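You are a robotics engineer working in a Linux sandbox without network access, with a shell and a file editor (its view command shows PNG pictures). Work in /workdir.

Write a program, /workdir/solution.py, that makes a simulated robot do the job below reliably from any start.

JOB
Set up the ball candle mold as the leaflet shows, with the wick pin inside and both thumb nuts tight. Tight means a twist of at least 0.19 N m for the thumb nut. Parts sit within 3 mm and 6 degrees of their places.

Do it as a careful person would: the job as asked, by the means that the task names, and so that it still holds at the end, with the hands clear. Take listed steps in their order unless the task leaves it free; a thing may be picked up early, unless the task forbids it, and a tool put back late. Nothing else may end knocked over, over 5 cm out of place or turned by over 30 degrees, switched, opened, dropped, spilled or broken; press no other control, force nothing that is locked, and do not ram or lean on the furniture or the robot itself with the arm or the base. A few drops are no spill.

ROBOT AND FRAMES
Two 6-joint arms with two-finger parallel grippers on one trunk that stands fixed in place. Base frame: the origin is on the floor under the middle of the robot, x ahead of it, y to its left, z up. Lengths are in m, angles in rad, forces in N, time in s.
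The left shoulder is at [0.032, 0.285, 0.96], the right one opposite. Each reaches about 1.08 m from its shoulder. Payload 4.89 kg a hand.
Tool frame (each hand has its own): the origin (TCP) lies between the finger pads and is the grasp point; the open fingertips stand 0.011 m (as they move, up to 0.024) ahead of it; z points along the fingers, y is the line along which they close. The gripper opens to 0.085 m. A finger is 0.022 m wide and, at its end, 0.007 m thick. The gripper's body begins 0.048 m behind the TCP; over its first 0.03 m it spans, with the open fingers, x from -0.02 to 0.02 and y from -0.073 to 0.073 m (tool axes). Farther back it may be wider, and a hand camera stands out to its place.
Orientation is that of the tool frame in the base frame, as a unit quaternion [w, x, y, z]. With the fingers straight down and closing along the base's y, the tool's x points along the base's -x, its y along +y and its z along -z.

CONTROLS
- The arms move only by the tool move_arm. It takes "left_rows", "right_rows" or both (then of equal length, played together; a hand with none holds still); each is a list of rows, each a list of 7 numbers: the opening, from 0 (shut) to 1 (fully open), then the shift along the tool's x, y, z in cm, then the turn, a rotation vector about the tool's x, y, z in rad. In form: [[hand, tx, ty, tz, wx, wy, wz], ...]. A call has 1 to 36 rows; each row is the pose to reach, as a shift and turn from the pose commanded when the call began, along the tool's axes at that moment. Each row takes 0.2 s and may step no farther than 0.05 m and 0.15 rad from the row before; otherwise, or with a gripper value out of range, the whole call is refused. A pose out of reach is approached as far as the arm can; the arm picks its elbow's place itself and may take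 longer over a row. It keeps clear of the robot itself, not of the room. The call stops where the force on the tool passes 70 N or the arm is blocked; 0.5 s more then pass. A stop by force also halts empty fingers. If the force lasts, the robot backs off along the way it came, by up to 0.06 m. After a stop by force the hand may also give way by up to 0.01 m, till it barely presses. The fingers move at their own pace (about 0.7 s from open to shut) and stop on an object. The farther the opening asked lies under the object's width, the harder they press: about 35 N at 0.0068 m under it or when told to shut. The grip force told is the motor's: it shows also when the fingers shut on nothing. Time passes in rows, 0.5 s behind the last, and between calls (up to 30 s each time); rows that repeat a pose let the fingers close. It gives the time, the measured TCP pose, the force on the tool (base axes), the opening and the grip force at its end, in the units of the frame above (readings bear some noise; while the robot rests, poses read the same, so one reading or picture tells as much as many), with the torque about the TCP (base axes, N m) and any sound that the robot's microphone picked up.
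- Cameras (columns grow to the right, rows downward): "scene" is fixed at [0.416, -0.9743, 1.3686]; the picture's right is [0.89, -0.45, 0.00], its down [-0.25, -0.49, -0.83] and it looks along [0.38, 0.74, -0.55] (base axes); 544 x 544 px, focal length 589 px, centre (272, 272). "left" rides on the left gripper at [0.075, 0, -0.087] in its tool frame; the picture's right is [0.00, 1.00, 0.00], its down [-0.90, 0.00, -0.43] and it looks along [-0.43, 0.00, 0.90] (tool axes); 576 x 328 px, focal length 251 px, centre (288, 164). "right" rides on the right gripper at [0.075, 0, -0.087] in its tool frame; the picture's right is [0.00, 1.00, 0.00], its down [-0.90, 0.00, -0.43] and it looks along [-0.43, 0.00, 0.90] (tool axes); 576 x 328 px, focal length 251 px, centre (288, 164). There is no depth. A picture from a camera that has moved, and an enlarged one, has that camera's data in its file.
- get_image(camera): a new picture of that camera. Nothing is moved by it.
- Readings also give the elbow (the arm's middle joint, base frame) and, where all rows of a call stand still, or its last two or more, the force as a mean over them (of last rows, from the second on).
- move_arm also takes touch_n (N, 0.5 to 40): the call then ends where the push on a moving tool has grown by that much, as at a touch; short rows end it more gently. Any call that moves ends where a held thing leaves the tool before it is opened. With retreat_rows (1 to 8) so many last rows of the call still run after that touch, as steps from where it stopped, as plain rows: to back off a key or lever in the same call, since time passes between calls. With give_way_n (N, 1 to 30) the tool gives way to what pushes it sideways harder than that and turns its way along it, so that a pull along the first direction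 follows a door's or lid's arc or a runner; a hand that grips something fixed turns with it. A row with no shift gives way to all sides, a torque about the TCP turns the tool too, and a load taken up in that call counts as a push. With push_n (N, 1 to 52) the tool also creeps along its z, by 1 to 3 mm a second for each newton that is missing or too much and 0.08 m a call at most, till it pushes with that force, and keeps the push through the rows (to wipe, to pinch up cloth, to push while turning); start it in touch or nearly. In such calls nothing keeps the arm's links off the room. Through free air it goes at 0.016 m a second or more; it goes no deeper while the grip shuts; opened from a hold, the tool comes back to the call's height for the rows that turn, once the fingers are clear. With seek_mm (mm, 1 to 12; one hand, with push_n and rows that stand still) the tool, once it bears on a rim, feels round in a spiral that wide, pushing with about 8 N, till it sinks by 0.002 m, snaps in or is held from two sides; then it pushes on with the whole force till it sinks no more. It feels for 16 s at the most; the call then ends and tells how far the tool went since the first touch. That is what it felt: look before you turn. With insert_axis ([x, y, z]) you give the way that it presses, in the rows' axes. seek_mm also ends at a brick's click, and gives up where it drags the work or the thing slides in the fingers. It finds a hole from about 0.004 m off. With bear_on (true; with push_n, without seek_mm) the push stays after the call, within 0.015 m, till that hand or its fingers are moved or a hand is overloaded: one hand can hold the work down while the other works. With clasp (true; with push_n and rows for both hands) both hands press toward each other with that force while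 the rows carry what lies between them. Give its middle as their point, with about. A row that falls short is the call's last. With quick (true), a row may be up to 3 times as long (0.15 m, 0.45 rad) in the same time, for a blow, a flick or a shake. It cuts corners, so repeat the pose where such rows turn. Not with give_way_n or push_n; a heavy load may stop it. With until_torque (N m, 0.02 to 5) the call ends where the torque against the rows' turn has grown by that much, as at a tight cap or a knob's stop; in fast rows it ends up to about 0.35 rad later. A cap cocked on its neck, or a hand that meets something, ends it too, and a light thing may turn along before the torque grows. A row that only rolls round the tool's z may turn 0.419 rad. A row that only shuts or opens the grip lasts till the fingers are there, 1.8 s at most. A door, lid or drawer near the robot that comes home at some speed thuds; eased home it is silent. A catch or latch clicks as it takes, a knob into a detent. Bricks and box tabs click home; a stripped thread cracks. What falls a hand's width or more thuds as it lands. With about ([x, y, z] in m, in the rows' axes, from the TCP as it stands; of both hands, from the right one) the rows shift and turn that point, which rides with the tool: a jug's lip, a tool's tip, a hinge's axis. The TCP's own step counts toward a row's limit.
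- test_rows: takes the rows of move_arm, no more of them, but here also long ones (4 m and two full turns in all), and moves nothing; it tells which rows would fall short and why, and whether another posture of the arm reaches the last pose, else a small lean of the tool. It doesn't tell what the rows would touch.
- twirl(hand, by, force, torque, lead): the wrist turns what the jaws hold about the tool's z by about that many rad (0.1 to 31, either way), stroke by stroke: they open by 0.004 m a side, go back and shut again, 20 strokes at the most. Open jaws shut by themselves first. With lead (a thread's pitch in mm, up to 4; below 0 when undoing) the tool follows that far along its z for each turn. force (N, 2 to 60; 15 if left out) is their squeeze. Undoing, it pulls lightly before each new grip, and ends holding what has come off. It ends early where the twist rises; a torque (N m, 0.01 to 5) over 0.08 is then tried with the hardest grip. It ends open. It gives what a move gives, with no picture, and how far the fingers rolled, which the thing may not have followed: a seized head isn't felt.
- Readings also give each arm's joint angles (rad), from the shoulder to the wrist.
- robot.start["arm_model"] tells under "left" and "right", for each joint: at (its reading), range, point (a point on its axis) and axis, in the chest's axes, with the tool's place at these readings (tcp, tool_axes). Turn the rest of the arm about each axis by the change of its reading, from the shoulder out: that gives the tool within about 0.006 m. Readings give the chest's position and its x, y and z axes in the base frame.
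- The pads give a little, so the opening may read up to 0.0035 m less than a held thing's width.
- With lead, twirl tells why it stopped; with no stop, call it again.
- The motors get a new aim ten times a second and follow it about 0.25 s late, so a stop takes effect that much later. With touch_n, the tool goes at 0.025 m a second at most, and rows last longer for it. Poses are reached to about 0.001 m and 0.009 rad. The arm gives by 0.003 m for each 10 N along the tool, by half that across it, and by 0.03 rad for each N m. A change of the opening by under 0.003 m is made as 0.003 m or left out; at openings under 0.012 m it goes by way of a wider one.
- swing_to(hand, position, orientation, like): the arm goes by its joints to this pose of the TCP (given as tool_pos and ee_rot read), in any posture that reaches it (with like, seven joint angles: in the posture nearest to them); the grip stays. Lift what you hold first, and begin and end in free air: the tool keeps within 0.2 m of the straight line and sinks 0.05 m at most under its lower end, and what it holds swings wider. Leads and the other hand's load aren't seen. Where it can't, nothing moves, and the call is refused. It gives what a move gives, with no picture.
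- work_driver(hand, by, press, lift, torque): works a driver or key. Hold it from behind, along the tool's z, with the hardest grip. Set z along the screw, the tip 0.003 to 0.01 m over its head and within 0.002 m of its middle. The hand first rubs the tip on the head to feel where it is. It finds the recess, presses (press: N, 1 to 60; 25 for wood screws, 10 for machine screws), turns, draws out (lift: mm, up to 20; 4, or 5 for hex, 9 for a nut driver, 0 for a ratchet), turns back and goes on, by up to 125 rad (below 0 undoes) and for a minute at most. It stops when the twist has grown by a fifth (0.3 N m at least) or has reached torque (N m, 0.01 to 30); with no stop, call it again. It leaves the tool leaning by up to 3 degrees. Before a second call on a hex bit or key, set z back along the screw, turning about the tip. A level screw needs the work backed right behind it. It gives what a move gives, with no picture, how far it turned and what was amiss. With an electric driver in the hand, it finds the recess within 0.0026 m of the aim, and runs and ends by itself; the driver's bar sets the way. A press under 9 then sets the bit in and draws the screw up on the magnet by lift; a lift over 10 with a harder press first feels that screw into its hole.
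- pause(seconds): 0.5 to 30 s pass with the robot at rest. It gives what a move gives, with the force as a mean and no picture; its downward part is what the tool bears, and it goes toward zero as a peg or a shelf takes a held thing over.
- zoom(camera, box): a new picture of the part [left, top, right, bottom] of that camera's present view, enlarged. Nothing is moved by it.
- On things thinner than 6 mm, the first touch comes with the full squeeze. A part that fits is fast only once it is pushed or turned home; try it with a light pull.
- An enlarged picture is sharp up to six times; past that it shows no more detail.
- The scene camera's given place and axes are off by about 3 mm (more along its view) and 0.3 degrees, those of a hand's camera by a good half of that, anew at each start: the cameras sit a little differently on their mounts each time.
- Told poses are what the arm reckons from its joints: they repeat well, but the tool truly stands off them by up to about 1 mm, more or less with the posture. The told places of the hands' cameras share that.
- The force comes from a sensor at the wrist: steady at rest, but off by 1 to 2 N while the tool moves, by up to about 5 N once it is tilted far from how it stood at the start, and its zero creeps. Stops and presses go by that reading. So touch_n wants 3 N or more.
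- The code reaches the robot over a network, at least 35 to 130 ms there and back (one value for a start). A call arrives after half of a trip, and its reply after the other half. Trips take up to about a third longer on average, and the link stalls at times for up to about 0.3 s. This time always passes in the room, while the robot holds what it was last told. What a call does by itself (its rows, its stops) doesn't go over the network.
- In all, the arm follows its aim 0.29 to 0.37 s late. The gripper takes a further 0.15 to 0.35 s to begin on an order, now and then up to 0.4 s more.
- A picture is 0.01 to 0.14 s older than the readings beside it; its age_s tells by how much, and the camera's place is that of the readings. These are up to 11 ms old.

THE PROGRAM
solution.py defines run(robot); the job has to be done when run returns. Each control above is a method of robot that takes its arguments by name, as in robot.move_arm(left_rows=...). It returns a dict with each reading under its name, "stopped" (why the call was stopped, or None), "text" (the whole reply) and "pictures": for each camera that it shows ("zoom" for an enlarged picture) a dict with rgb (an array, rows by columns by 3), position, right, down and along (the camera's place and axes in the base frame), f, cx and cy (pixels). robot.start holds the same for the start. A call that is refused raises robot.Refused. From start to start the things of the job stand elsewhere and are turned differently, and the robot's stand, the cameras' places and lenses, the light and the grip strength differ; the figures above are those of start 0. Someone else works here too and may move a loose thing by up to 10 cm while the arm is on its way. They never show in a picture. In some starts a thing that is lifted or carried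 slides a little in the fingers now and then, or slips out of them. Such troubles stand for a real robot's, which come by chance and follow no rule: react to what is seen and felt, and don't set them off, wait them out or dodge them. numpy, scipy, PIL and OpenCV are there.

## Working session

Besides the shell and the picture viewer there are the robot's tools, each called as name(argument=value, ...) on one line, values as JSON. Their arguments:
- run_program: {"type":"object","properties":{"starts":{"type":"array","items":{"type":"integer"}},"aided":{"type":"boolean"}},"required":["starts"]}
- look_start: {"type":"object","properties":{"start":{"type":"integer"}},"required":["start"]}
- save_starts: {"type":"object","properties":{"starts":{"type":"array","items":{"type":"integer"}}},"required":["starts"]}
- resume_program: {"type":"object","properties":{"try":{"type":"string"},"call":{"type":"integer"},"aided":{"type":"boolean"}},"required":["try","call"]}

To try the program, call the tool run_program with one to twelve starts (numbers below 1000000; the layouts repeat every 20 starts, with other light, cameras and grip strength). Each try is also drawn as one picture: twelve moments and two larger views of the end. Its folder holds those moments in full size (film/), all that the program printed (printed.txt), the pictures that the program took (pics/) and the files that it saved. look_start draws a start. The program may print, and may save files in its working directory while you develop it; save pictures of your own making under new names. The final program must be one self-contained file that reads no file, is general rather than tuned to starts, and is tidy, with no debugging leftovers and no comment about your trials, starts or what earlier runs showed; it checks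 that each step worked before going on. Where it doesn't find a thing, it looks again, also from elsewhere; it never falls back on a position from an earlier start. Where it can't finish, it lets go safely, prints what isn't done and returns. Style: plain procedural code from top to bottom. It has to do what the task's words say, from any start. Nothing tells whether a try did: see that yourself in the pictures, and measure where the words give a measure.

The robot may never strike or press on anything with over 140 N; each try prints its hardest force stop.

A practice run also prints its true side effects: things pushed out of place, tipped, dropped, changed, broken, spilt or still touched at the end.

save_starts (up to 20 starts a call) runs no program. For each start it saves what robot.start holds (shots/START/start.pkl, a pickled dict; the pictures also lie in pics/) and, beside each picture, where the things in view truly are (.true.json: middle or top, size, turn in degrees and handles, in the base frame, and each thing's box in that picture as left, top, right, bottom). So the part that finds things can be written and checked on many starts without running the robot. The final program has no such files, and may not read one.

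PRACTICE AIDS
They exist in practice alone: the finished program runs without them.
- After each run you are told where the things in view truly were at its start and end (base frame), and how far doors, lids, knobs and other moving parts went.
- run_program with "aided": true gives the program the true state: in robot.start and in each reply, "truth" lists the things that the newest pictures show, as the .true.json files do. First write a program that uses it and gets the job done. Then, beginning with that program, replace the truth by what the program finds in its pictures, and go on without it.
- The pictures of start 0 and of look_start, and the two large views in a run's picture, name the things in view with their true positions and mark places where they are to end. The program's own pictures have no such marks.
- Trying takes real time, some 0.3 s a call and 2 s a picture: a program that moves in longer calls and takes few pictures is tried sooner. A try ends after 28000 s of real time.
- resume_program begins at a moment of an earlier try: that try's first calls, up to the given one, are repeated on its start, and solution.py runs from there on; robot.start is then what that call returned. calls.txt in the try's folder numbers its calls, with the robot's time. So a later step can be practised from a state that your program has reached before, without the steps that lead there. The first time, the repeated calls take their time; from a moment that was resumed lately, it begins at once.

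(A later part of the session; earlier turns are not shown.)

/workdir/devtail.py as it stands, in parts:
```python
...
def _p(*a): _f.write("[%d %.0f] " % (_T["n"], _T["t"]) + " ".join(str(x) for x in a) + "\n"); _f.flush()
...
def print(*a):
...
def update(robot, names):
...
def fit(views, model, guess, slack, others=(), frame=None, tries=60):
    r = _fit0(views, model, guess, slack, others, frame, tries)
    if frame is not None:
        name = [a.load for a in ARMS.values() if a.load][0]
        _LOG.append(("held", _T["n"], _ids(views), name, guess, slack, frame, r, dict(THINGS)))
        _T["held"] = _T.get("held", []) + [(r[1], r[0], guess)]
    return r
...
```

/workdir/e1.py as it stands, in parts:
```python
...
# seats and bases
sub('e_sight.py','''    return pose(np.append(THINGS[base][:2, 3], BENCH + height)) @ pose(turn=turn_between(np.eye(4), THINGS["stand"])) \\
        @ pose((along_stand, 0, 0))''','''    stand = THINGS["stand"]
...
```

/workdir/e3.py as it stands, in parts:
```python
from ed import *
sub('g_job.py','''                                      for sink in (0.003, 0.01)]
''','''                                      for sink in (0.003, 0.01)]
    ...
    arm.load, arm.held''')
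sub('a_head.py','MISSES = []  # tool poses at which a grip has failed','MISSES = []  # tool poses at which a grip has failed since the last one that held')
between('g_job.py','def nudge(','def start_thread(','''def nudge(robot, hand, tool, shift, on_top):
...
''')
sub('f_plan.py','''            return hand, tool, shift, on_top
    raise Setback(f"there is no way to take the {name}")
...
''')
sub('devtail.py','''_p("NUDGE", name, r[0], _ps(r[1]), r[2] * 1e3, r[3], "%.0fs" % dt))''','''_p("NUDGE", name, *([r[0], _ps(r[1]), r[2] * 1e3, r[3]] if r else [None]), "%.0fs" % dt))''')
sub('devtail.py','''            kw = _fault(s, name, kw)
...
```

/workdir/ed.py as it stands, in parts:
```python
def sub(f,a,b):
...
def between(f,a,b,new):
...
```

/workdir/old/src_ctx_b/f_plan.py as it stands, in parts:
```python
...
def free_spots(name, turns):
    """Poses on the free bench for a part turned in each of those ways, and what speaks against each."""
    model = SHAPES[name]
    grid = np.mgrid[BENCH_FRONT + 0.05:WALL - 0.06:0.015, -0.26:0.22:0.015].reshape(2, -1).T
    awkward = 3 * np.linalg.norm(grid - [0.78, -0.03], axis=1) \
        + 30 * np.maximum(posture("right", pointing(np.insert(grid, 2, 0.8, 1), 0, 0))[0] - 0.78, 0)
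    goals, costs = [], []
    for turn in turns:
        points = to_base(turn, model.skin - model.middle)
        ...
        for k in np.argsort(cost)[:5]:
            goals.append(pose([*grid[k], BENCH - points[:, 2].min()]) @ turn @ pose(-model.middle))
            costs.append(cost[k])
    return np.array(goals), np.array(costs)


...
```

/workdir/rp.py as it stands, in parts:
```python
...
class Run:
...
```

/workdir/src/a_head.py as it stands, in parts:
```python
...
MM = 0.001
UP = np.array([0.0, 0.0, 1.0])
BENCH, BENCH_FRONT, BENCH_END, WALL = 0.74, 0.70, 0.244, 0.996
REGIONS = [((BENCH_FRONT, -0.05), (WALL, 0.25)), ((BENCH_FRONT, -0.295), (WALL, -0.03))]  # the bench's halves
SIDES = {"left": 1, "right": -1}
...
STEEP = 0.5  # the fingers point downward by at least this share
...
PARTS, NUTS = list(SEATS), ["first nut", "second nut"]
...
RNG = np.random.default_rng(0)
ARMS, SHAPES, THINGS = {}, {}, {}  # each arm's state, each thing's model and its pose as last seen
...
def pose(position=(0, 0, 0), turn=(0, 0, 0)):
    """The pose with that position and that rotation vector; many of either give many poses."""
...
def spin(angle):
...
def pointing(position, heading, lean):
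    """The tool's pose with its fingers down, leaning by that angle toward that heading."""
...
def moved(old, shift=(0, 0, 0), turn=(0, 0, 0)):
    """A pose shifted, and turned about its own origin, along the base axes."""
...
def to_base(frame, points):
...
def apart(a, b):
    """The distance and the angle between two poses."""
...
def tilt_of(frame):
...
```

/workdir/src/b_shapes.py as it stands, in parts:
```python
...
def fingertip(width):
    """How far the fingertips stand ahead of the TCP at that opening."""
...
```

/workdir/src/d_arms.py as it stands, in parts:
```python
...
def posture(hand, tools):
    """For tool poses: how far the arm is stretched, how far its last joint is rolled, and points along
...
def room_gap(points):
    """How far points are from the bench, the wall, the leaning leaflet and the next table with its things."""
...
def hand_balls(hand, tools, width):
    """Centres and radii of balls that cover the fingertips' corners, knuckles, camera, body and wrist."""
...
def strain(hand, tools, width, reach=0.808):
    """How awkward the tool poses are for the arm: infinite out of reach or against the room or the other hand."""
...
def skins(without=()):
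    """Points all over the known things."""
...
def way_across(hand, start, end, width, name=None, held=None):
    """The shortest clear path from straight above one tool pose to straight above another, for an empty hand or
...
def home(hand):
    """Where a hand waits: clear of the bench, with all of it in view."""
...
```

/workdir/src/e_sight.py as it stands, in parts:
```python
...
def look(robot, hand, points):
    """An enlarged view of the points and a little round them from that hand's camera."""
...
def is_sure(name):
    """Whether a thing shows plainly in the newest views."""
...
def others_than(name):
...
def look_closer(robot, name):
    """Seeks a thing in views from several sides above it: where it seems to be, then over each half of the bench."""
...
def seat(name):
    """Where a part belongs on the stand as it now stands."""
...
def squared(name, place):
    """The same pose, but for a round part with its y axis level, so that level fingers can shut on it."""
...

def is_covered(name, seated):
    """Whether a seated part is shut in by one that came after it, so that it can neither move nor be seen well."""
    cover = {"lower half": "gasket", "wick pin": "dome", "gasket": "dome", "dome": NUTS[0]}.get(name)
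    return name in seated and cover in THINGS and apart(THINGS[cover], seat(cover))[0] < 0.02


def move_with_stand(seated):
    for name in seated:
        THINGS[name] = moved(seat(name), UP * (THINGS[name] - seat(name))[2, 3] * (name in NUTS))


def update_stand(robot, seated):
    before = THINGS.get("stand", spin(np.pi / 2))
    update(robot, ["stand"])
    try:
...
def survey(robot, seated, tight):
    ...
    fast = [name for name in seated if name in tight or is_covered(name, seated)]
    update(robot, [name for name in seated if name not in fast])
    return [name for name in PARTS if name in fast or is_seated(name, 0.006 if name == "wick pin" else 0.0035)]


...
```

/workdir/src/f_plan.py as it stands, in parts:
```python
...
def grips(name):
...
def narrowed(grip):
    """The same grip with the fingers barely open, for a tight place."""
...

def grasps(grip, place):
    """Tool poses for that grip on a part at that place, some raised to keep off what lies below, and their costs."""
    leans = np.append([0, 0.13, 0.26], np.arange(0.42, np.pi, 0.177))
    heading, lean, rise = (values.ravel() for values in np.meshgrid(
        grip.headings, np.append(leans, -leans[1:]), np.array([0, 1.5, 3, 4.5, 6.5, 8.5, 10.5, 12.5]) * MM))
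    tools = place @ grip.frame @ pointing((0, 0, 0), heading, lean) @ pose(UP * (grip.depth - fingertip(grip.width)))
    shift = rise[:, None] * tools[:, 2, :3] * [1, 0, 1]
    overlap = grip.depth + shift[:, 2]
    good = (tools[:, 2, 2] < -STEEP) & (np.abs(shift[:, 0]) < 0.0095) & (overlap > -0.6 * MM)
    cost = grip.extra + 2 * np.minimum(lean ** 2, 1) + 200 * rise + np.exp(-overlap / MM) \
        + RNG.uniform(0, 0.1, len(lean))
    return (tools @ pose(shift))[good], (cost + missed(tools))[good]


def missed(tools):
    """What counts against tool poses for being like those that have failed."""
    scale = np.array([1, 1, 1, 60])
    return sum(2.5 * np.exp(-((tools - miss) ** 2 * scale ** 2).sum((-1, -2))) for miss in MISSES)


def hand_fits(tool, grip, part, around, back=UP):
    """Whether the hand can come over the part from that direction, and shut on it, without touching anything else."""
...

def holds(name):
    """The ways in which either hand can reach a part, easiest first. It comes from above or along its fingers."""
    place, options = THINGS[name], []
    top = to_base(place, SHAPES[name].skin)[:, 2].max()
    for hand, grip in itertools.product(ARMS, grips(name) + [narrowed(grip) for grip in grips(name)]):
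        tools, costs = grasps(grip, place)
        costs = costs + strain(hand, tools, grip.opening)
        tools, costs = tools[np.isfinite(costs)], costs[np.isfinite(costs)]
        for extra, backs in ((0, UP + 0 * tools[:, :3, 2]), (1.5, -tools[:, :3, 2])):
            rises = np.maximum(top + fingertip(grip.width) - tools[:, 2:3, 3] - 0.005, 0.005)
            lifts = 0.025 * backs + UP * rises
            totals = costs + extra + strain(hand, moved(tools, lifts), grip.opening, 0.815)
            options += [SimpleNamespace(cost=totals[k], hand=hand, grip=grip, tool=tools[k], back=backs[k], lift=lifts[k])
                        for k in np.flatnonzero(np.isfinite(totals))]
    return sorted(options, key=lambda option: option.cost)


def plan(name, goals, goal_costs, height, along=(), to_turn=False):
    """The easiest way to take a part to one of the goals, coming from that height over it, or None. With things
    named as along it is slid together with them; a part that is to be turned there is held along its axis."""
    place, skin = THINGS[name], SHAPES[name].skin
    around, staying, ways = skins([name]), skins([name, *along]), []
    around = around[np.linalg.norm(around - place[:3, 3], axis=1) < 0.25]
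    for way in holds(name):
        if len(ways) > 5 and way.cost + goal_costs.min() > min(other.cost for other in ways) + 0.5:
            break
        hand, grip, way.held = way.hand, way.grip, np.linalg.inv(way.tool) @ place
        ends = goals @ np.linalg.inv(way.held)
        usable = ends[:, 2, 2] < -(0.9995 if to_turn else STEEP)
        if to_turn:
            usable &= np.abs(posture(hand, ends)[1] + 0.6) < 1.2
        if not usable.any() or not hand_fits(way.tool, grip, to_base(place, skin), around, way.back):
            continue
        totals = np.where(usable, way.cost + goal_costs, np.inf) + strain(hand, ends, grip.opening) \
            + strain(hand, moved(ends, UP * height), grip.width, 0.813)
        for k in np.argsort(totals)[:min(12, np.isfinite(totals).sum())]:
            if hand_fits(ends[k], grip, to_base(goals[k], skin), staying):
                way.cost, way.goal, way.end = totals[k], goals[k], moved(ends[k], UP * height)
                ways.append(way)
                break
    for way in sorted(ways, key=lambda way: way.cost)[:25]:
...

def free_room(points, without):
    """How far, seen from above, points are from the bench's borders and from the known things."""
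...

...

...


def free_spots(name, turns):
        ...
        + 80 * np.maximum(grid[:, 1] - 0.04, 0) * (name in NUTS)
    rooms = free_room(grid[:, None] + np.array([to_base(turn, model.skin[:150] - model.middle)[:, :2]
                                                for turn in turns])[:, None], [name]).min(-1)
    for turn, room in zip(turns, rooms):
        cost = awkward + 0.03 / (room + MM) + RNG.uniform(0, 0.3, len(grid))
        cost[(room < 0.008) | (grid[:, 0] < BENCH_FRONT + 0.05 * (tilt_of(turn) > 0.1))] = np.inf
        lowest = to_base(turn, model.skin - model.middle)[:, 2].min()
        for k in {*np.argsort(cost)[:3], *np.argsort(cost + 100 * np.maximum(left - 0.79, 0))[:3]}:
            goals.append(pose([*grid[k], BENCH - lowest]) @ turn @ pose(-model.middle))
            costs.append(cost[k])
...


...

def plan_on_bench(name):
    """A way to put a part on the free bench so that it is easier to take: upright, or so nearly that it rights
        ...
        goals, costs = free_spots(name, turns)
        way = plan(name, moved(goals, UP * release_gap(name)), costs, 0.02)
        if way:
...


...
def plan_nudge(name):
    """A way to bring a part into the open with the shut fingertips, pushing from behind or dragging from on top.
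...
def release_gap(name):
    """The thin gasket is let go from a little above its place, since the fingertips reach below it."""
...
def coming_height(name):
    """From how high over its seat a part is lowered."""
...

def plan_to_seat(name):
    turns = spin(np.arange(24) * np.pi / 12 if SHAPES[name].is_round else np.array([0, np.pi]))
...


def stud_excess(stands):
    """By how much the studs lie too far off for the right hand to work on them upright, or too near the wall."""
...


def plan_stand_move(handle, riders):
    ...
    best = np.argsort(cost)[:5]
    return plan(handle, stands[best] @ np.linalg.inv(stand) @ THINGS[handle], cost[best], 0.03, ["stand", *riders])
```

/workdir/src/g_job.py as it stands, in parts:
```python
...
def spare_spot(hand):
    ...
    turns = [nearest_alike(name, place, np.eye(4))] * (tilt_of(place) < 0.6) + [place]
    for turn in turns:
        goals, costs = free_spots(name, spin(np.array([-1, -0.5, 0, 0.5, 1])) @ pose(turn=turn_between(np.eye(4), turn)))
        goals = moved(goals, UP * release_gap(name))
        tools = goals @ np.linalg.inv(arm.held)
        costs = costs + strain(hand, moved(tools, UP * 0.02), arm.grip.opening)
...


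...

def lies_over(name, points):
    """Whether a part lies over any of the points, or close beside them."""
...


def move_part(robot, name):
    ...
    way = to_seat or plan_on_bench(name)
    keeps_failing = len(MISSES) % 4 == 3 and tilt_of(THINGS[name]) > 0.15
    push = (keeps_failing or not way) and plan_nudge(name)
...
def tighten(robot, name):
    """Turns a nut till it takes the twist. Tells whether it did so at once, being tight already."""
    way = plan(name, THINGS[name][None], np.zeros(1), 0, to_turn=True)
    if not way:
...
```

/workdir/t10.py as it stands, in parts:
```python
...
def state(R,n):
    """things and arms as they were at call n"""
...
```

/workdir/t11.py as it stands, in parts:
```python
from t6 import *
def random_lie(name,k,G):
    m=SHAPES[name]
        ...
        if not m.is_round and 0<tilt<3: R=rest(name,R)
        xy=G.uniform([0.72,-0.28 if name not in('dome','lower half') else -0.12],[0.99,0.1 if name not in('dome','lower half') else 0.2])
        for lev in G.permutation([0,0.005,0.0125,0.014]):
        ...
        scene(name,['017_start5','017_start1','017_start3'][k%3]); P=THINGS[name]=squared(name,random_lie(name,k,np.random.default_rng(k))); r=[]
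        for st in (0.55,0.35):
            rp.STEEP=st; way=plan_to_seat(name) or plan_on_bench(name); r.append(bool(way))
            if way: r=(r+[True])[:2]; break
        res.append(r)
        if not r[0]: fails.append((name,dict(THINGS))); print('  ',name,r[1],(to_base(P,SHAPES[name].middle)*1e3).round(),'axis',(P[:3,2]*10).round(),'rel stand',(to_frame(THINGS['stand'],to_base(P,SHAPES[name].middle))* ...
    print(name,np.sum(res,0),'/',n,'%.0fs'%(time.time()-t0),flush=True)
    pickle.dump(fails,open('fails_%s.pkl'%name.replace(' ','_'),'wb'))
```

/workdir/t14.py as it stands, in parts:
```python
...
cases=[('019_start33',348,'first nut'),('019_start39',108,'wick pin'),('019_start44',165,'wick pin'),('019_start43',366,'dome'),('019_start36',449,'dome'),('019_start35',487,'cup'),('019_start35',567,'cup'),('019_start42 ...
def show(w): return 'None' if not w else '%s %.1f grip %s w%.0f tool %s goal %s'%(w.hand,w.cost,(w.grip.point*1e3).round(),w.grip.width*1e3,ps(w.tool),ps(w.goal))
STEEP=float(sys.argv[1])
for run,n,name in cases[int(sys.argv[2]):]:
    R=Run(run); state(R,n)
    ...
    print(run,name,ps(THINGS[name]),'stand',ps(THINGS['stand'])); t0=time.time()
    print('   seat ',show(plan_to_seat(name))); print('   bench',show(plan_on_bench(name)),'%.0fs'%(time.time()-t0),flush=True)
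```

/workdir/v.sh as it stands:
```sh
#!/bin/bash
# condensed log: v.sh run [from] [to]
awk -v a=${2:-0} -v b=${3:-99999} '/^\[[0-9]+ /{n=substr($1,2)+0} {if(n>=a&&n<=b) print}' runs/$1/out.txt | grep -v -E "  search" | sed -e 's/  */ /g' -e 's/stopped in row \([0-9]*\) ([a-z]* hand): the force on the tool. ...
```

View /workdir/pics/a.png

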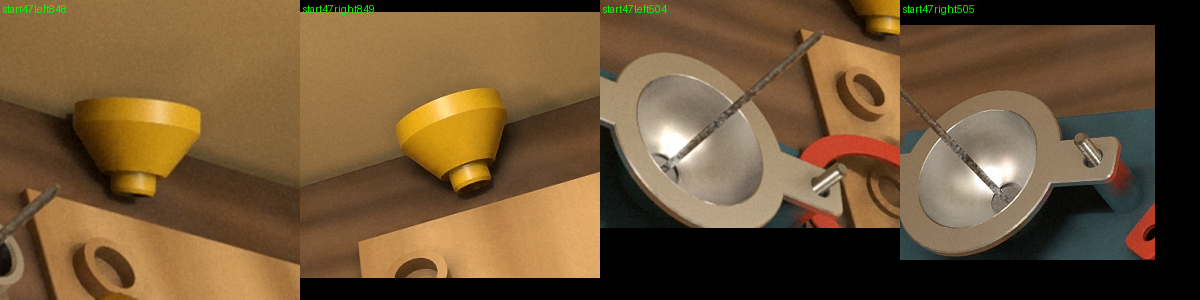

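```bash
cd /workdir; cat > t16.py <<'EOF'
from t15 import *
R=Run('020_start47'); state(R,855)
for h in SIDES: ARMS[h].tool=home(h)
name='cup'; THINGS['cup']=squared('cup',THINGS['cup']); print(ps(THINGS['cup']), to_base(THINGS['cup'],SHAPES['cup'].skin)[:,0].max()*1e3)
g=grips(name)[0]; tools,costs=grasps(g,THINGS['cup']); c,r=hand_balls('right',tools,g.opening); gap=room_gap(c)-r; st,roll,_=posture('right',tools)
for k in np.argsort(-gap.min(-1))[:6]: print(ps(tools[k]),tools[k][:3,2]*10,gap[k]*1e3,st[k].round(2),roll[k].round(1))
print(len(holds(name)))
EOF
python t16.py
```

```text
(957.5 -194.6 746.1 y-175 t58.9) 999.5726015433183
(974.6 -186.6 769.9 y15 t125.5) [ 7.  -4.2 -5.8] [ -3.5  24.5  -4.6   9.2  27.2  57.1   7.3  36.3  62.4 124.4  51.   51.   21.7] 0.75 3.1
(974.6 -186.6 769.9 y-165 t125.5) [ 7.  -4.2 -5.8] [  9.2  -4.6  24.5  -3.5  57.1  27.2   4.6  39.1  62.4 124.4  51.   51.   21.7] 0.75 -0.0
(974.5 -187.2 768.7 y-165 t125.5) [ 7.  -4.2 -5.8] [  9.3  -4.5  24.6  -4.7  57.2  25.9   3.4  39.2  61.2 123.2  49.7  49.7  21.1] 0.75 -0.0
(974.5 -187.2 768.7 y15 t125.5) [ 7.  -4.2 -5.8] [ -4.7  24.6  -4.5   9.3  25.9  57.2   7.4  35.1  61.2 123.2  49.7  49.7  21.1] 0.75 3.1
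(974.8 -186.1 771.2 y15 t125.5) [ 7.  -4.2 -5.8] [ -2.3  24.4  -4.7   9.1  28.4  57.    7.2  37.5  63.6 125.7  52.2  52.2  22.2] 0.75 3.1
(974.8 -186.1 771.2 y-165 t125.5) [ 7.  -4.2 -5.8] [  9.1  -4.7  24.4  -2.3  57.   28.4   5.8  39.   63.6 125.7  52.2  52.2  22.2] 0.75 -0.0
76
```

```bash
cd /workdir; cat > t18.py <<'EOF'
from t10 import *
def calls(run,a,b):
    R=Run(run)
    for e in R.L:
        if e[0]=='call' and e[2]=='move_arm' and a<=e[1]<=b:
            h='left' if 'left_rows' in e[3] else 'right'; r=e[4]
            print(e[1],h,len(e[3][h+'_rows']),e[3].get('touch_n'),np.array(r[h+'_tool_pos'])*1e3,r[h+'_contact_force'],r[h+'_opening'],(r['stopped'] or '')[:60])
if __name__=='__main__': calls(sys.argv[1],int(sys.argv[2]),int(sys.argv[3]))
EOF
python t18.py 020_start47 863 870; python t18.py 019_start35 495 502; grep -E "NUDGE|CLOSER cup" runs/020_start47/out.txt | sed -e 's/  */ /g' -e 's/err .*//' | cut -c1-100 | sed -n '3,14p'
```

```text
863 right 20 None [ 904.6 -197.4  894.6] [2.5, -0.3, 0.6] 0.0 
864 right 5 None [ 960.8 -192.1  852.3] [2.2, -0.2, 0.8] 0.0 
865 right 6 6 [ 960.4 -193.2  823. ] [2.7, 0.0, 0.7] 0.0 
866 right 1 None [ 960.8 -192.2  822.7] [2.5, -0.2, 0.5] 0.0 
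867 right 13 4 [ 961.1 -192.2  804.6] [2.5, -0.3, 1.2] 0.0 
868 right 11 7 [ 949.  -164.8  803.1] [2.6, -0.6, 0.5] 0.0 
869 right 20 None [ 750.2 -205.7 1000.5] [2.7, -0.5, 0.6] 0.0851 
870 right 7 None [ 680.1 -220.  1069.7] [2.2, -0.8, 1.2] 0.0851 
495 right 20 None [ 902.7 -206.9  894.4] [-0.1, -0.6, 0.0] 0.0 
496 right 5 None [ 958.2 -204.1  850.6] [-0.1, -0.6, 0.1] 0.0 
497 right 6 6 [ 959.  -204.3  824.6] [0.1, -0.3, 0.1] 0.0 
498 right 14 4 [ 958.6 -203.8  807.5] [-0.5, 0.0, 1.2] 0.0 stopped in row 14 (right hand): the force on the tool change
499 right 11 7 [ 958.7 -174.6  805.9] [0.3, -0.5, -0.2] 0.0 
500 right 20 None [ 753.2 -208.4 1001.9] [0.3, -0.3, -0.3] 0.0853 
501 right 7 None [ 680.9 -220.8 1069.9] [0.2, -0.2, -0.2] 0.0853 
[883 1562] CLOSER cup (957 -194 746.8 y0 t59) 
[883 1562] NUDGE cup right (962 -182 811.2 y150 t146) [-11.5 27.7 0. ] True 1s
[905 1613] CLOSER cup (957 -194 746.8 y-12 t59) 
[905 1613] NUDGE cup right (951 -228 788.2 y180 t146) [ 0. 42. 0.] False 1s
[925 1662] CLOSER cup (958 -187 746.3 y15 t60) 
[925 1662] NUDGE cup right (941 -203 787.6 y150 t146) [31.8 31.8 0. ] False 1s
[946 1710] CLOSER cup (958 -183 746.6 y1 t59) 
[946 1710] NUDGE cup right (963 -186 810.9 y-150 t146) [-11.5 27.7 0. ] True 1s
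[967 1761] CLOSER cup (958 -183 746.5 y1 t59) 
[967 1761] NUDGE cup right (963 -172 810.8 y150 t146) [-11.5 -27.7 0. ] True 1s
[992 1817] CLOSER cup (958 -187 746.6 y22 t59) 
[992 1817] NUDGE cup right (940 -169 788.2 y180 t146) [ 16.1 -38.8 0. ] False 1s
```

```bash
cd /workdir; cat > e4.py <<'EOF'
from ed import *
sub('a_head.py','0.244, 0.996','0.244, 0.998')
between('f_plan.py','def grasps(','def missed(','''def grasps(grip, place):
    """Tool poses for that grip on a part at that place, and their costs. Some are raised, or hold it at the
    pads' edges, to keep off what lies near."""
    leans = np.append([0, 0.13, 0.26], np.arange(0.42, np.pi, 0.177))
    heading, lean, rise, aside = (values.ravel() for values in np.meshgrid(
        grip.headings, np.append(leans, -leans[1:]), np.array([0, 1.5, 3, 4.5, 6.5, 8.5, 10.5, 12.5]) * MM,
        [0, -0.007, 0.007]))
    tools = place @ grip.frame @ pointing((0, 0, 0), heading, lean) @ pose(UP * (grip.depth - fingertip(grip.width)))
    shift = rise[:, None] * tools[:, 2, :3] * [1, 0, 1] + np.outer(aside, [1, 0, 0])
    overlap = grip.depth + shift[:, 2]
    good = (tools[:, 2, 2] < -STEEP) & (np.abs(shift[:, 0]) < 0.0095) & (overlap > -0.6 * MM)
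    cost = grip.extra + 2 * np.minimum(lean ** 2, 1) + 200 * rise + 300 * np.abs(aside) + np.exp(-overlap / MM)
    tools = tools[good] @ pose(shift[good])
    return tools, cost[good] + missed(tools) + RNG.uniform(0, 0.1, len(tools))


''')
between('f_plan.py','def holds(','def free_room(','''def holds(name):
    """The ways in which either hand can reach a part, easiest first. It comes from above or along its fingers."""
    place, options = THINGS[name], []
    top = to_base(place, SHAPES[name].skin)[:, 2].max()
    for hand, grip in itertools.product(ARMS, grips(name) + [narrowed(grip) for grip in grips(name)]):
        tools, costs = grasps(grip, place)
        costs = costs + strain(hand, tools, grip.opening)
        tools, costs = tools[np.isfinite(costs)], costs[np.isfinite(costs)]
        rises = np.maximum(top + fingertip(grip.width) - tools[:, 2:3, 3] - 0.005, 0.005)
        for extra, backs in ((0, np.tile(UP, (len(tools), 1))), (1.5, -tools[:, :3, 2])):
            lifts = 0.025 * backs + UP * rises
            totals = costs + extra + strain(hand, moved(tools, lifts), grip.opening, 0.815)
            options += [SimpleNamespace(cost=totals[k], hand=hand, grip=grip, tool=tools[k], back=backs[k],
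                                        lift=lifts[k], fits=None) for k in np.flatnonzero(np.isfinite(totals))]
    return sorted(options, key=lambda option: option.cost)


def plan(name, options, goals, goal_costs, height, riders=(), to_turn=False):
    """The easiest of those ways to take a part to one of the goals, coming from that height over it, or None.
    With riders it is slid together with them; a part that is to be turned there is held along its axis."""
    place, skin = THINGS[name], SHAPES[name].skin
    around, staying, ways = skins([name]), skins([name, *riders]), []
    around = around[np.linalg.norm(around - place[:3, 3], axis=1) < 0.25]
    for option in options:
        if len(ways) > 5 and option.cost + goal_costs.min() > min(way.cost for way in ways) + 0.5:
            break
        hand, grip, held = option.hand, option.grip, np.linalg.inv(option.tool) @ place
        usable = goals[:, 2, :3] @ held[2, :3] < -(0.9995 if to_turn else STEEP)
        if not usable.any() or to_turn and abs(held[0, 3]) > 0.002:
            continue
        if option.fits is None:
            option.fits = hand_fits(option.tool, grip, to_base(place, skin), around, option.back)
        if not option.fits:
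            continue
        places, ends = goals[usable], goals[usable] @ np.linalg.inv(held)
        totals = option.cost + goal_costs[usable] + strain(hand, ends, grip.opening) \\
            + strain(hand, moved(ends, UP * height), grip.width, 0.813)
        if to_turn:
            totals[np.abs(posture(hand, ends)[1] + 0.6) > 1.2] = np.inf
        for k in np.argsort(totals)[:min(12, np.isfinite(totals).sum())]:
            if hand_fits(ends[k], grip, to_base(places[k], skin), staying):
                ways.append(SimpleNamespace(**{**vars(option), "cost": totals[k]}, held=held, goal=places[k],
                                            end=moved(ends[k], UP * height)))
                break
    for way in sorted(ways, key=lambda way: way.cost)[:25]:
        can_come = way_across(way.hand, home(way.hand), moved(way.tool, way.lift), way.grip.opening) is not None
        if can_come and (riders or not height
                         or way_across(way.hand, way.tool, way.end, way.grip.width, name, way.held) is not None):
            return way
    return None


''')
between('f_plan.py','    rooms = free_room(','        cost = awkward','''    for turn in turns:
        points = to_base(turn, model.skin - model.middle)
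        room = free_room(grid[:, None] + points[:150, :2], [name]).min(1)
''')
sub('f_plan.py','''        lowest = to_base(turn, model.skin - model.middle)[:, 2].min()
''','')
sub('f_plan.py','BENCH - lowest]) @ turn','BENCH - points[:, 2].min()]) @ turn')
sub('f_plan.py','def plan_on_bench(name):','def plan_on_bench(name, options):')
sub('f_plan.py','way = plan(name, moved(goals','way = plan(name, options, moved(goals')
between('f_plan.py','def plan_to_seat(','def stud_excess(','''def plan_to_seat(name, options):
    turns = spin(np.arange(24) * np.pi / 12 if SHAPES[name].is_round else np.array([0, np.pi]))
    goals = moved(seat(name), UP * release_gap(name)) @ turns
    return plan(name, options, goals, np.zeros(len(goals)), coming_height(name), to_turn=name in NUTS)


''')
sub('f_plan.py','''    return plan(handle, stands[best] @ np.linalg.inv(stand) @ THINGS[handle], cost[best], 0.03, ["stand", *riders])''','''    goals = stands[best] @ np.linalg.inv(stand) @ THINGS[handle]
    return plan(handle, holds(handle), goals, cost[best], 0.03, ["stand", *riders])''')
sub('g_job.py','way = plan(name, THINGS[name][None]','way = plan(name, holds(name), THINGS[name][None]')
between('g_job.py','def lies_over(','    keeps_failing','''def parts_over(name, place):
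    """The later parts that lie over a part at that place, or close beside it."""
    points, found = to_base(place, SHAPES[name].skin), []
    for other in [other for other in PARTS[PARTS.index(name) + 1:] if other in THINGS]:
        skin = to_base(THINGS[other], SHAPES[other].skin)
        distance, nearest = cKDTree(points[:, :2]).query(skin[:, :2])
        if ((distance < 0.004) & (skin[:, 2] > points[nearest, 2])).any():
            found.append(other)
    return found


def make_sure_of(robot, name):
    if not is_sure(name) or tilt_of(THINGS[name]) > 0.15:
        look_closer(robot, name)
    THINGS[name] = squared(name, THINGS[name])


def move_part(robot, name):
    """Takes a part to its seat, or, where that can't be done as it lies, to a better place on the bench. Later
    parts that lie on it or on its seat are set aside first. One that cannot be gripped is nudged."""
    in_way = parts_over(name, seat(name))
    if not in_way:
        make_sure_of(robot, name)
        in_way = parts_over(name, THINGS[name])
    if in_way:
        name = in_way[-1]
        make_sure_of(robot, name)
    options = holds(name)
    to_seat = None if in_way else plan_to_seat(name, options)
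    way = to_seat or plan_on_bench(name, options)
''')
between('e_sight.py','def is_covered(','def move_with_stand(','''def is_covered(name, seated):
    """Whether a seated part is shut in by one that came after it, so that it can neither move nor be seen well."""
    cover = {"lower half": "gasket", "wick pin": "dome", "gasket": "dome", "dome": NUTS[0]}.get(name)
    return name in seated and cover in THINGS and apart(THINGS[cover], seat(cover))[0] < 0.02


def pin_stands(robot):
    """Whether the wick pin's tip shows over the dome's neck."""
    model, place, others = SHAPES["wick pin"], seat("wick pin"), others_than("wick pin")
    views = [look(robot, hand, to_base(place, np.outer([0.08, 0.105], UP))) for hand in ARMS]
    return fit(views, model, place, [MM, MM, MM, 0.03, 0.03, 1e-4], others, place)[1] > 0.14


''')
sub('e_sight.py','''    update(robot, [name for name in seated if name not in fast])
''','''    if "wick pin" in fast and not set(seated) & set(NUTS) and not pin_stands(robot):
        fast.remove("wick pin")
    update(robot, [name for name in seated if name not in fast])
''')
sub('devtail.py','''    if frame is not None:
        name''','''    if frame is not None and not any(a.load for a in ARMS.values()): _p("  pin %.2f" % r[1])
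    elif frame is not None:
        name''')
EOF
python e4.py; sed -i "s/print('   seat ',show(plan_to_seat(name))); print('   bench',show(plan_on_bench(name))/H=holds(name); print('   seat ',show(plan_to_seat(name,H)),len(H),'%.0fs'%(time.time()-t0)); print('   bench',show(plan_on_bench(name,H))/; s/^STEEP=.*//; s/cases\[int(sys.argv\[2\]):\]/cases[int(sys.argv[1]):]/; s/^def show/cases+=[('020_start47',855,'cup')]\ndef show/" t14.py; /usr/bin/time -f "%M kB" python t14.py 0
```

```text
bash: /usr/bin/time: No such file or directory
```

```bash
cd /workdir; echo "import resource; print(resource.getrusage(0).ru_maxrss//1024,'MB')" >> t14.py; sed -i "s/^def show/cases+=[('020_start45',483,'dome')]\ndef show/" t14.py; python t14.py 0
```

```text
019_start33 first nut (915.9 -11.0 752.5 y-61 t90.4) stand (809.9 5.7 740.0 y73 t0.0)
   seat  None 3858 0s
   bench right 3.8 grip [ 0.  0. 21.] w25 tool (921.4 -30.3 770.0 y-62 t164.3) goal (761.3 -93.6 752.4 y29 t90.0) 1s
019_start39 wick pin (881.3 -62.0 762.2 y32 t101.5) stand (844.4 -22.5 740.0 y91 t0.0)
   seat  None 4786 0s
   bench left 7.8 grip [ 0.  0. 65.] w3 tool (930.1 -18.5 768.0 y-145 t149.6) goal (833.9 102.3 746.4 y2 t87.1) 1s
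019_start44 wick pin (860.4 -136.8 746.6 y133 t93.7) stand (864.1 -32.3 740.0 y108 t0.0)
   seat  right 6.3 grip [ 0.  0. 90.] w3 tool (793.0 -64.7 764.1 y-47 t140.7) goal (865.2 -30.8 757.5 y-162 t0.0) 1152 0s
   bench right 7.0 grip [ 0.  0. 90.] w3 tool (793.0 -64.7 764.1 y-47 t140.7) goal (760.0 -40.0 740.0 y-167 t0.0) 1s
019_start43 dome (905.8 2.6 774.6 y-53 t125.1) stand (816.3 -44.8 740.0 y88 t0.0)
   seat  None 5662 0s
   bench right 7.8 grip [10. 32.  2.] w4 tool (879.5 -20.6 819.6 y-37 t144.7) goal (766.1 93.4 768.2 y137 t47.3) 3s
019_start36 dome (917.9 16.2 776.1 y69 t68.0) stand (860.6 -15.3 740.0 y115 t0.0)
   seat  None 7481 0s
   bench left 5.7 grip [ 0.  0. 38.] w24 tool (947.0 7.7 808.8 y156 t160.4) goal (759.9 -54.1 760.2 y116 t31.5) 1s
019_start35 cup (971.6 -188.3 746.0 y100 t56.9) stand (811.1 -44.1 740.0 y81 t0.0)
   seat  None 291 0s
   bench None 1s
019_start35 cup (986.8 -178.1 745.9 y65 t55.9) stand (811.3 -44.1 740.0 y81 t0.0)
   seat  None 286 0s
   bench None 1s
019_start42 second nut (765.5 114.5 740.7 y-80 t0.0) stand (829.8 -17.6 740.0 y85 t0.0)
   seat  None 24252 1s
   bench left 1.2 grip [ 0.  0. 21.] w25 tool (765.5 114.5 780.1 y175 t180.0) goal (740.0 -10.0 740.0 y-65 t0.0) 3s
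020_start47 cup (957.5 -194.6 746.1 y-175 t58.9) stand (834.4 -30.4 740.0 y80 t0.0)
   seat  None 200 0s
   bench right 8.1 grip [ 0.  0. 30.] w48 tool (972.4 -183.7 775.0 y-178 t141.7) goal (767.4 85.2 747.1 y-100 t58.9) 2s
020_start45 dome (825.3 -28.9 793.0 y-88 t2.5) stand (825.1 -29.0 740.0 y92 t0.0)
   seat  right 0.0 grip [ 0.  0. 38.] w24 tool (825.7 -29.7 848.8 y-148 t174.8) goal (825.1 -29.0 791.0 y-88 t0.0) 30716 1s
   bench left 1.9 grip [ 0.  0. 38.] w24 tool (825.6 -27.4 848.8 y152 t174.2) goal (770.0 110.0 740.0 y-118 t0.0) 2s
175 MB
```

```bash
cd /workdir; python - <<'EOF'
s=open('t11.py').read()
i=s.index("        for st in"); j=s.index("        res.append(r)")
s=s[:i]+"        H=holds(name); way=plan_to_seat(name,H) or plan_on_bench(name,H); r=[bool(way),bool(way) or bool(plan_nudge(name))]\n"+s[j:]
s=s.replace("G.uniform([0.72,","G.uniform([X0,").replace("def random_lie","import os,resource; X0=float(os.environ.get('X0',0.72))\ndef random_lie").replace("'%.0fs'%(time.time()-t0),","'%.0fs'%(time.time()-t0),resource.getrusage(0).ru_maxrss//1024,'MB',")
open('t11.py','w').write(s)
EOF
(OMP_NUM_THREADS=1 timeout 570 python t11.py 50 first_nut gasket > o1.txt 2>&1 &) ; X0=0.955 OMP_NUM_THREADS=1 timeout 570 python t11.py 30 cup first_nut wick_pin > o2.txt 2>&1; cat o1.txt o2.txt
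```

```text
   cup True [ 965. -260.  756.] axis [ 7. -5.  5.] rel stand [-209. -155.]
cup [29 30] / 30 56s 163 MB
   first nut True [ 965. -260.  753.] axis [ 8. -6.  0.] rel stand [-209. -155.]
   first nut True [ 968. -198.  753.] axis [4. 9. 0.] rel stand [-148. -156.]
   first nut True [ 978. -105.  753.] axis [ 2. 10.  0.] rel stand [-115. -142.]
   first nut True [ 964. -231.  753.] axis [-9. -4.  0.] rel stand [-181. -153.]
first nut [26 30] / 30 54s 163 MB
   wick pin True [ 956. -274.  750.] axis [ -3. -10.   1.] rel stand [-249. -124.]
   wick pin True [ 973. -236.  750.] axis [4. 9. 1.] rel stand [-240. -107.]
   wick pin True [ 965. -279.  750.] axis [ -2. -10.   1.] rel stand [-255. -132.]
   wick pin True [ 981. -174.  750.] axis [  2. -10.   1.] rel stand [-150. -151.]
   wick pin True [ 962. -212.  750.] axis [-2. 10.  1.] rel stand [-187. -130.]
   wick pin False [ 970. -279.  750.] axis [4. 9. 1.] rel stand [-282.  -95.]
   wick pin True [ 967. -263.  750.] axis [  1. -10.   1.] rel stand [-238. -134.]
   wick pin True [ 959. -216.  750.] axis [ -2. -10.   1.] rel stand [-218.  -98.]
   wick pin False [ 984. -162.  750.] axis [ 1. 10.  1.] rel stand [-138. -154.]
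   wick pin True [ 974. -213.  750.] axis [ -3. -10.   1.] rel stand [-163. -163.]
   wick pin True [ 959. -157.  750.] axis [  2. -10.   1.] rel stand [-132. -130.]
   wick pin True [ 960. -149.  750.] axis [-3. -9.  1.] rel stand [-153. -115.]
wick pin [18 28] / 30 30s 163 MB
```

```bash
cd /workdir; sleep 100; cat o1.txt; for r in 45 46 48 50 51 52 53 55 56; do echo -n "== $r "; grep -E "PRINT|NUDGE" runs/020_start$r/out.txt | grep -v -E "slipped|set up" | sed -e 's/PRINT Setback: //' -e 's/ [0-9]*\] / /' | cut -c1-70 | tr '\n' ';'; echo; done
```

```text
   first nut False [ 982. -218.  753.] axis [-2. 10.  0.] rel stand [-168. -170.]
first nut [49 49] / 50 173s 174 MB
gasket [50 50] / 50 35s 174 MB
== 45 [180 the fingers have not got hold of the wick pin;
== 46 [286 the dome is not where it was;
== 48 [207 the wick pin keeps shifting in the hand;[240 the fingers have met something on the way to the wick pin;[265 the wick pin has moved;
== 50 [273 the fingers have not got hold of the gasket;[294 the fingers have not got hold of the gasket;
== 51 [196 the fingers have not got hold of the gasket;[237 the gasket lies badly in the hand;
== 52 
== 53 [50 the lower half is not where it was;[438 the second nut is held back;
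== 55 
== 56 
```

```bash
cd /workdir; ./v.sh 020_start48 165 268 | cut -c1-170 | head -40; ./v.sh 020_start53 425 450 | cut -c1-170; ./v.sh 020_start51 170 245 | cut -c1-170
```

```text
[170 305] refine wick pin 0.46 (848 -122 750.9 y-38 t86) err [ 0.7 0.9 -0.4] y-0 T86
[170 305] CLOSER wick pin (848 -122 752.7 y-38 t86) err [0.6 0.7 1.1] y0 T86 11s
[170 305] PLAN wick pin None 0s
[170 305] PLAN wick pin None 0s
[170 305] PLAN wick pin None 0s
[170 305] PLAN wick pin None 0s
[170 305] PLAN wick pin right 6.91 [ 0. 0. 90.] tool (906 -56 778.8 y49 t171) end (748 79 771.4 y-161 t172) 2s
[174 328] refine wick pin 0.47 (848 -122 751.8 y-133 t87) err [ 0.9 0.4 -0.2] y-0 T86
[174 328] refine wick pin 0.46 (848 -122 751.8 y-138 t87) err [ 0.9 0.4 -0.2] y-0 T86
[178 335] move_arm right F [0.4, 0.4, 1.0] M [0.0, 0.08, 0.0] w 0.0252 touch 6
[180 335] refine wick pin 0.49 (848 -122 752.1 y-133 t86) err [0.5 0.5 0.4] y0 T86
[181 337] TOOK wick pin 0.0032
[188 353] held 0.30/0.55(13) (822 104 719.9 y19 t60) mv [ -9.2 -3.4 -47. ] 27 err [ -1.6 -1.4 -22.1] y-0 T87
[193 358] held 0.28/0.61(2) (824 106 814.0 y-161 t112) mv [-6.8 -2.2 46.9] 24 err [5.1 1.7 2.9] y-0 T115
[198 362] held 0.41/0.56(9) (825 106 737.4 y20 t70) mv [ -6.5 -2. -28.7] 17 err [ 2.6 0. -12.6] y0 T90
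[201 364] held 0.25/0.49(28) (829 107 794.6 y-161 t103) mv [-1.6 -0.8 28.2] 16 err [5.5 1.8 1.1] y-0 T106
[204 368] held 0.39/0.51(10) (828 106 730.8 y19 t70) mv [ -3.1 -0.7 -35.3] 17 err [ 5.1 1.8 -20. ] y-0 T90
[207 372] PRINT Setback: the wick pin keeps shifting in the hand
[209 372] held 0.19/0.44(28) (829 105 798.6 y-159 t103) mv [-1.9 -2.1 31.6] 16 err [ 9.4 2.9 -1.8] y-0 T107
[213 380] held 0.46/0.54(2) (756 102 792.7 y-103 t107) mv [-7.8 -8.3 7.7] 5 err [-1.2 0.5 2.7] y0 T106
[214 383] move_arm right F [1.0, 0.3, 1.7] M [-0.03, 0.15, 0.03] w 0.0032 touch 13
[224 393] SURVEY l 44s B73 G67 C63 F67 N58 D61 wick pin:LOST(0.45 0.26) S67 L54
[231 444] refine wick pin 0.58 (748 106 747.0 y-8 t91) err [-0.2 -0.5 2.2] y-0 T93
[231 444] CLOSER wick pin (748 106 748.3 y-9 t93) err [-0.5 -0.1 1.4] y0 T93 13s
[231 444] PLAN wick pin right 4.19 [ 0. 0. 90.] tool (734 5 761.2 y82 t121) end (821 -14 858.6 y-158 t146) 1s
[235 465] refine wick pin 0.41 (746 105 746.1 y-98 t94) err [-1.3 -1.1 -1.3] y0 T93
[235 465] refine wick pin 0.46 (749 108 745.4 y-101 t94) err [ 0.9 2.1 -2.7] y0 T93
[240 472] move_arm right F [3.8, 1.9, 2.7] M [-0.25, 0.28, 0.43] w 0.0248 touch 5
[240 472] PRINT Setback: the fingers have met something on the way to the wick pin
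[247 481] SURVEY l 4s B73 G67 C63 F67 N59 D61 W65 !(749 109 745.8 y-103 t93) err [ 0.8 2.9 -0.8] y-0 T93 S65 L54
[255 503] refine wick pin 0.52 (748 106 746.1 y-8 t93) err [-0.7 -0.1 -0.3] y-0 T93
[255 503] CLOSER wick pin (747 106 748.7 y-8 t93) err [-1.1 -0.4 2.3] y-0 T93 10s
[255 503] PLAN wick pin left 3.76 [ 0. 0. 65.] tool (737 33 765.5 y82 t142) end (820 1 830.3 y157 t126) 1s
[259 520] refine wick pin 0.44 (749 105 749.7 y-98 t94) err [ 0.2 -1.6 2. ] y0 T93
[259 520] refine wick pin 0.43 (749 105 749.9 y-100 t94) err [ 0.2 -1.7 2. ] y-0 T93
[263 527] move_arm left F [-1.1, -0.5, 1.2] M [-0.07, -0.09, -0.02] w 0.0248 touch 8
[265 527] refine wick pin 0.32 (748 105 749.6 y-99 t94) err [-0.1 -1.7 1.7] y-0 T93
[265 527] PRINT Setback: the wick pin has moved
[426 719] refine second nut 0.59 (798 -73 801.7 y-72 t0) err [0.3 0.2 0.7] y-0 T0
[436 730] refine second nut 0.65 (798 -73 801.6 y-72 t0) err [0.1 0.4 0.6] y-0 T0
[437 732] TOOK second nut 0.0249
[438 733] move_arm right F [-0.5, -1.9, -0.8] M [0.03, 0.13, 0.05] w 0.0243 touch 4
[438 733] PRINT Setback: the second nut is held back
[440 733] held 0.65/0.65(1) (797 -72 801.3 y-72 t0) mv [-0.2 0.5 -0.2] 0 err [1. 0.6 0.3] y0 T0
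[445 745] held 0.71/0.71(1) (750 40 759.8 y-14 t1) mv [0. 0. 0.4] 2 err [ 0.1 0.6 -0.2] y0 T1
[446 748] move_arm right F [0.7, -0.6, 0.0] M [0.11, 0.06, 0.03] w 0.0243 touch 13
[180 287] SURVEY lw 53s B73 G72** (845 -112 772.6 y53 t38) C67 F66 N59 D66 S66 L51 W63*
[187 337] refine gasket 0.62 (846 -112 772.7 y53 t38) err [0.7 0.5 0.8] y-1 T39
[187 337] CLOSER gasket (846 -112 772.5 y53 t38) err [0.7 0.5 0.6] y-1 T39 39s
[187 337] PLAN gasket None 1s
[187 337] PLAN gasket right 4.63 [-25.7 21.5 1.5] tool (820 -134 795.2 y109 t149) end (742 62 769.0 y155 t173) 1s
[190 372] refine gasket 0.62 (846 -112 773.1 y53 t38) err [0.4 0.5 1.3] y-1 T39
[195 378] refine gasket 0.61 (846 -111 773.2 y53 t38) err [0.2 0.9 1.4] y-1 T39
[196 380] PRINT Setback: the fingers have not got hold of the gasket
[207 387] SURVEY lw 5s B73 G60 (843 -108 773.6 y59 t36) C67 F65 N59 D64 S66 L65* W59*
[214 409] refine gasket 0.64 (844 -107 773.5 y60 t36) err [ 0.4 -0.1 0.7] y-0 T36
[214 409] CLOSER gasket (844 -107 773.5 y60 t36) err [ 0.4 -0.1 0.7] y-0 T36 39s
[214 409] PLAN gasket None 1s
[214 409] PLAN gasket right 4.33 [ 25.7 -21.5 1.5] tool (875 -95 797.0 y115 t178) end (749 82 764.5 y-79 t146) 1s
[218 445] refine gasket 0.67 (844 -108 773.5 y60 t36) err [ 0.3 -0.5 0.7] y-0 T36
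[225 453] refine gasket 0.60 (843 -107 773.4 y60 t36) err [-0.2 -0.3 0.6] y-0 T36
[226 455] TOOK gasket 0.0112
[237 480] held 0.46/0.63(2) (780 95 764.5 y-139 t3) mv [ 0. -5.5 -1. ] 10 err [0.3 0.1 1. ] y-0 T2
[237 480] PRINT Setback: the gasket lies badly in the hand
[239 480] held 0.63/0.63(1) (780 95 764.6 y-139 t3) mv [0. 0. 0.] 0 err [0.3 0.1 1. ] y-0 T2
[244 486] held 0.65/0.65(1) (780 90 764.7 y-152 t0) mv [-0.2 0.1 0.1] 0 err [0.3 0.1 0.2] y0 T0
[245 489] move_arm right F [1.4, 2.1, 0.9] M [-0.26, 0.14, 0.15] w 0.0112 touch 11
```

```bash
cd /workdir; ./v.sh 020_start53 385 426 | cut -c1-200; python rp.py 020_start48 186 187
```

```text
[389 657] refine second nut 0.63 (835 -156 745.2 y138 t0) err [0.8 0. 0.2] y-0 T0
[390 660] TOOK second nut 0.0249
[394 668] INJECT now [0.7972, -0.0719, 0.8508]
[396 672] PRINT Setback: the second nut has slipped out of the fingers
[415 679] SURVEY lwgdf 13s B76 C65 N54****** !(838 -60 781.3 y37 t91) err [ 31.9 23.7 -32.9] y-0 T0 S65 F60
[423 712] refine second nut 0.59 (798 -72 801.7 y10 t0) err [0.2 0.5 0.7] y0 T0
[423 712] CLOSER second nut (798 -72 801.7 y10 t0) err [0.2 0.5 0.7] y0 T0 2s
[423 712] PLAN second nut right 0.02 [ 0. 0. 21.] tool (798 -72 841.1 y-177 t180) end (798 -72 840.4 y-161 t180) 1s
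[426 719] refine second nut 0.59 (798 -73 801.7 y-72 t0) err [0.3 0.2 0.7] y-0 T0Traceback (most recent call last):
  File "/workdir/rp.py", line 31, in <module>
    v=R.view(int(a.rstrip('o'))); later=[e for e in R.L if e[0] in('view',) and e[1]>v.n+3]
  File "/workdir/rp.py", line 14, in view
    _,_,hand,pic,cam,hands,things,truth=s.V[n]
                                        ~~~^^^
KeyError: 186
```

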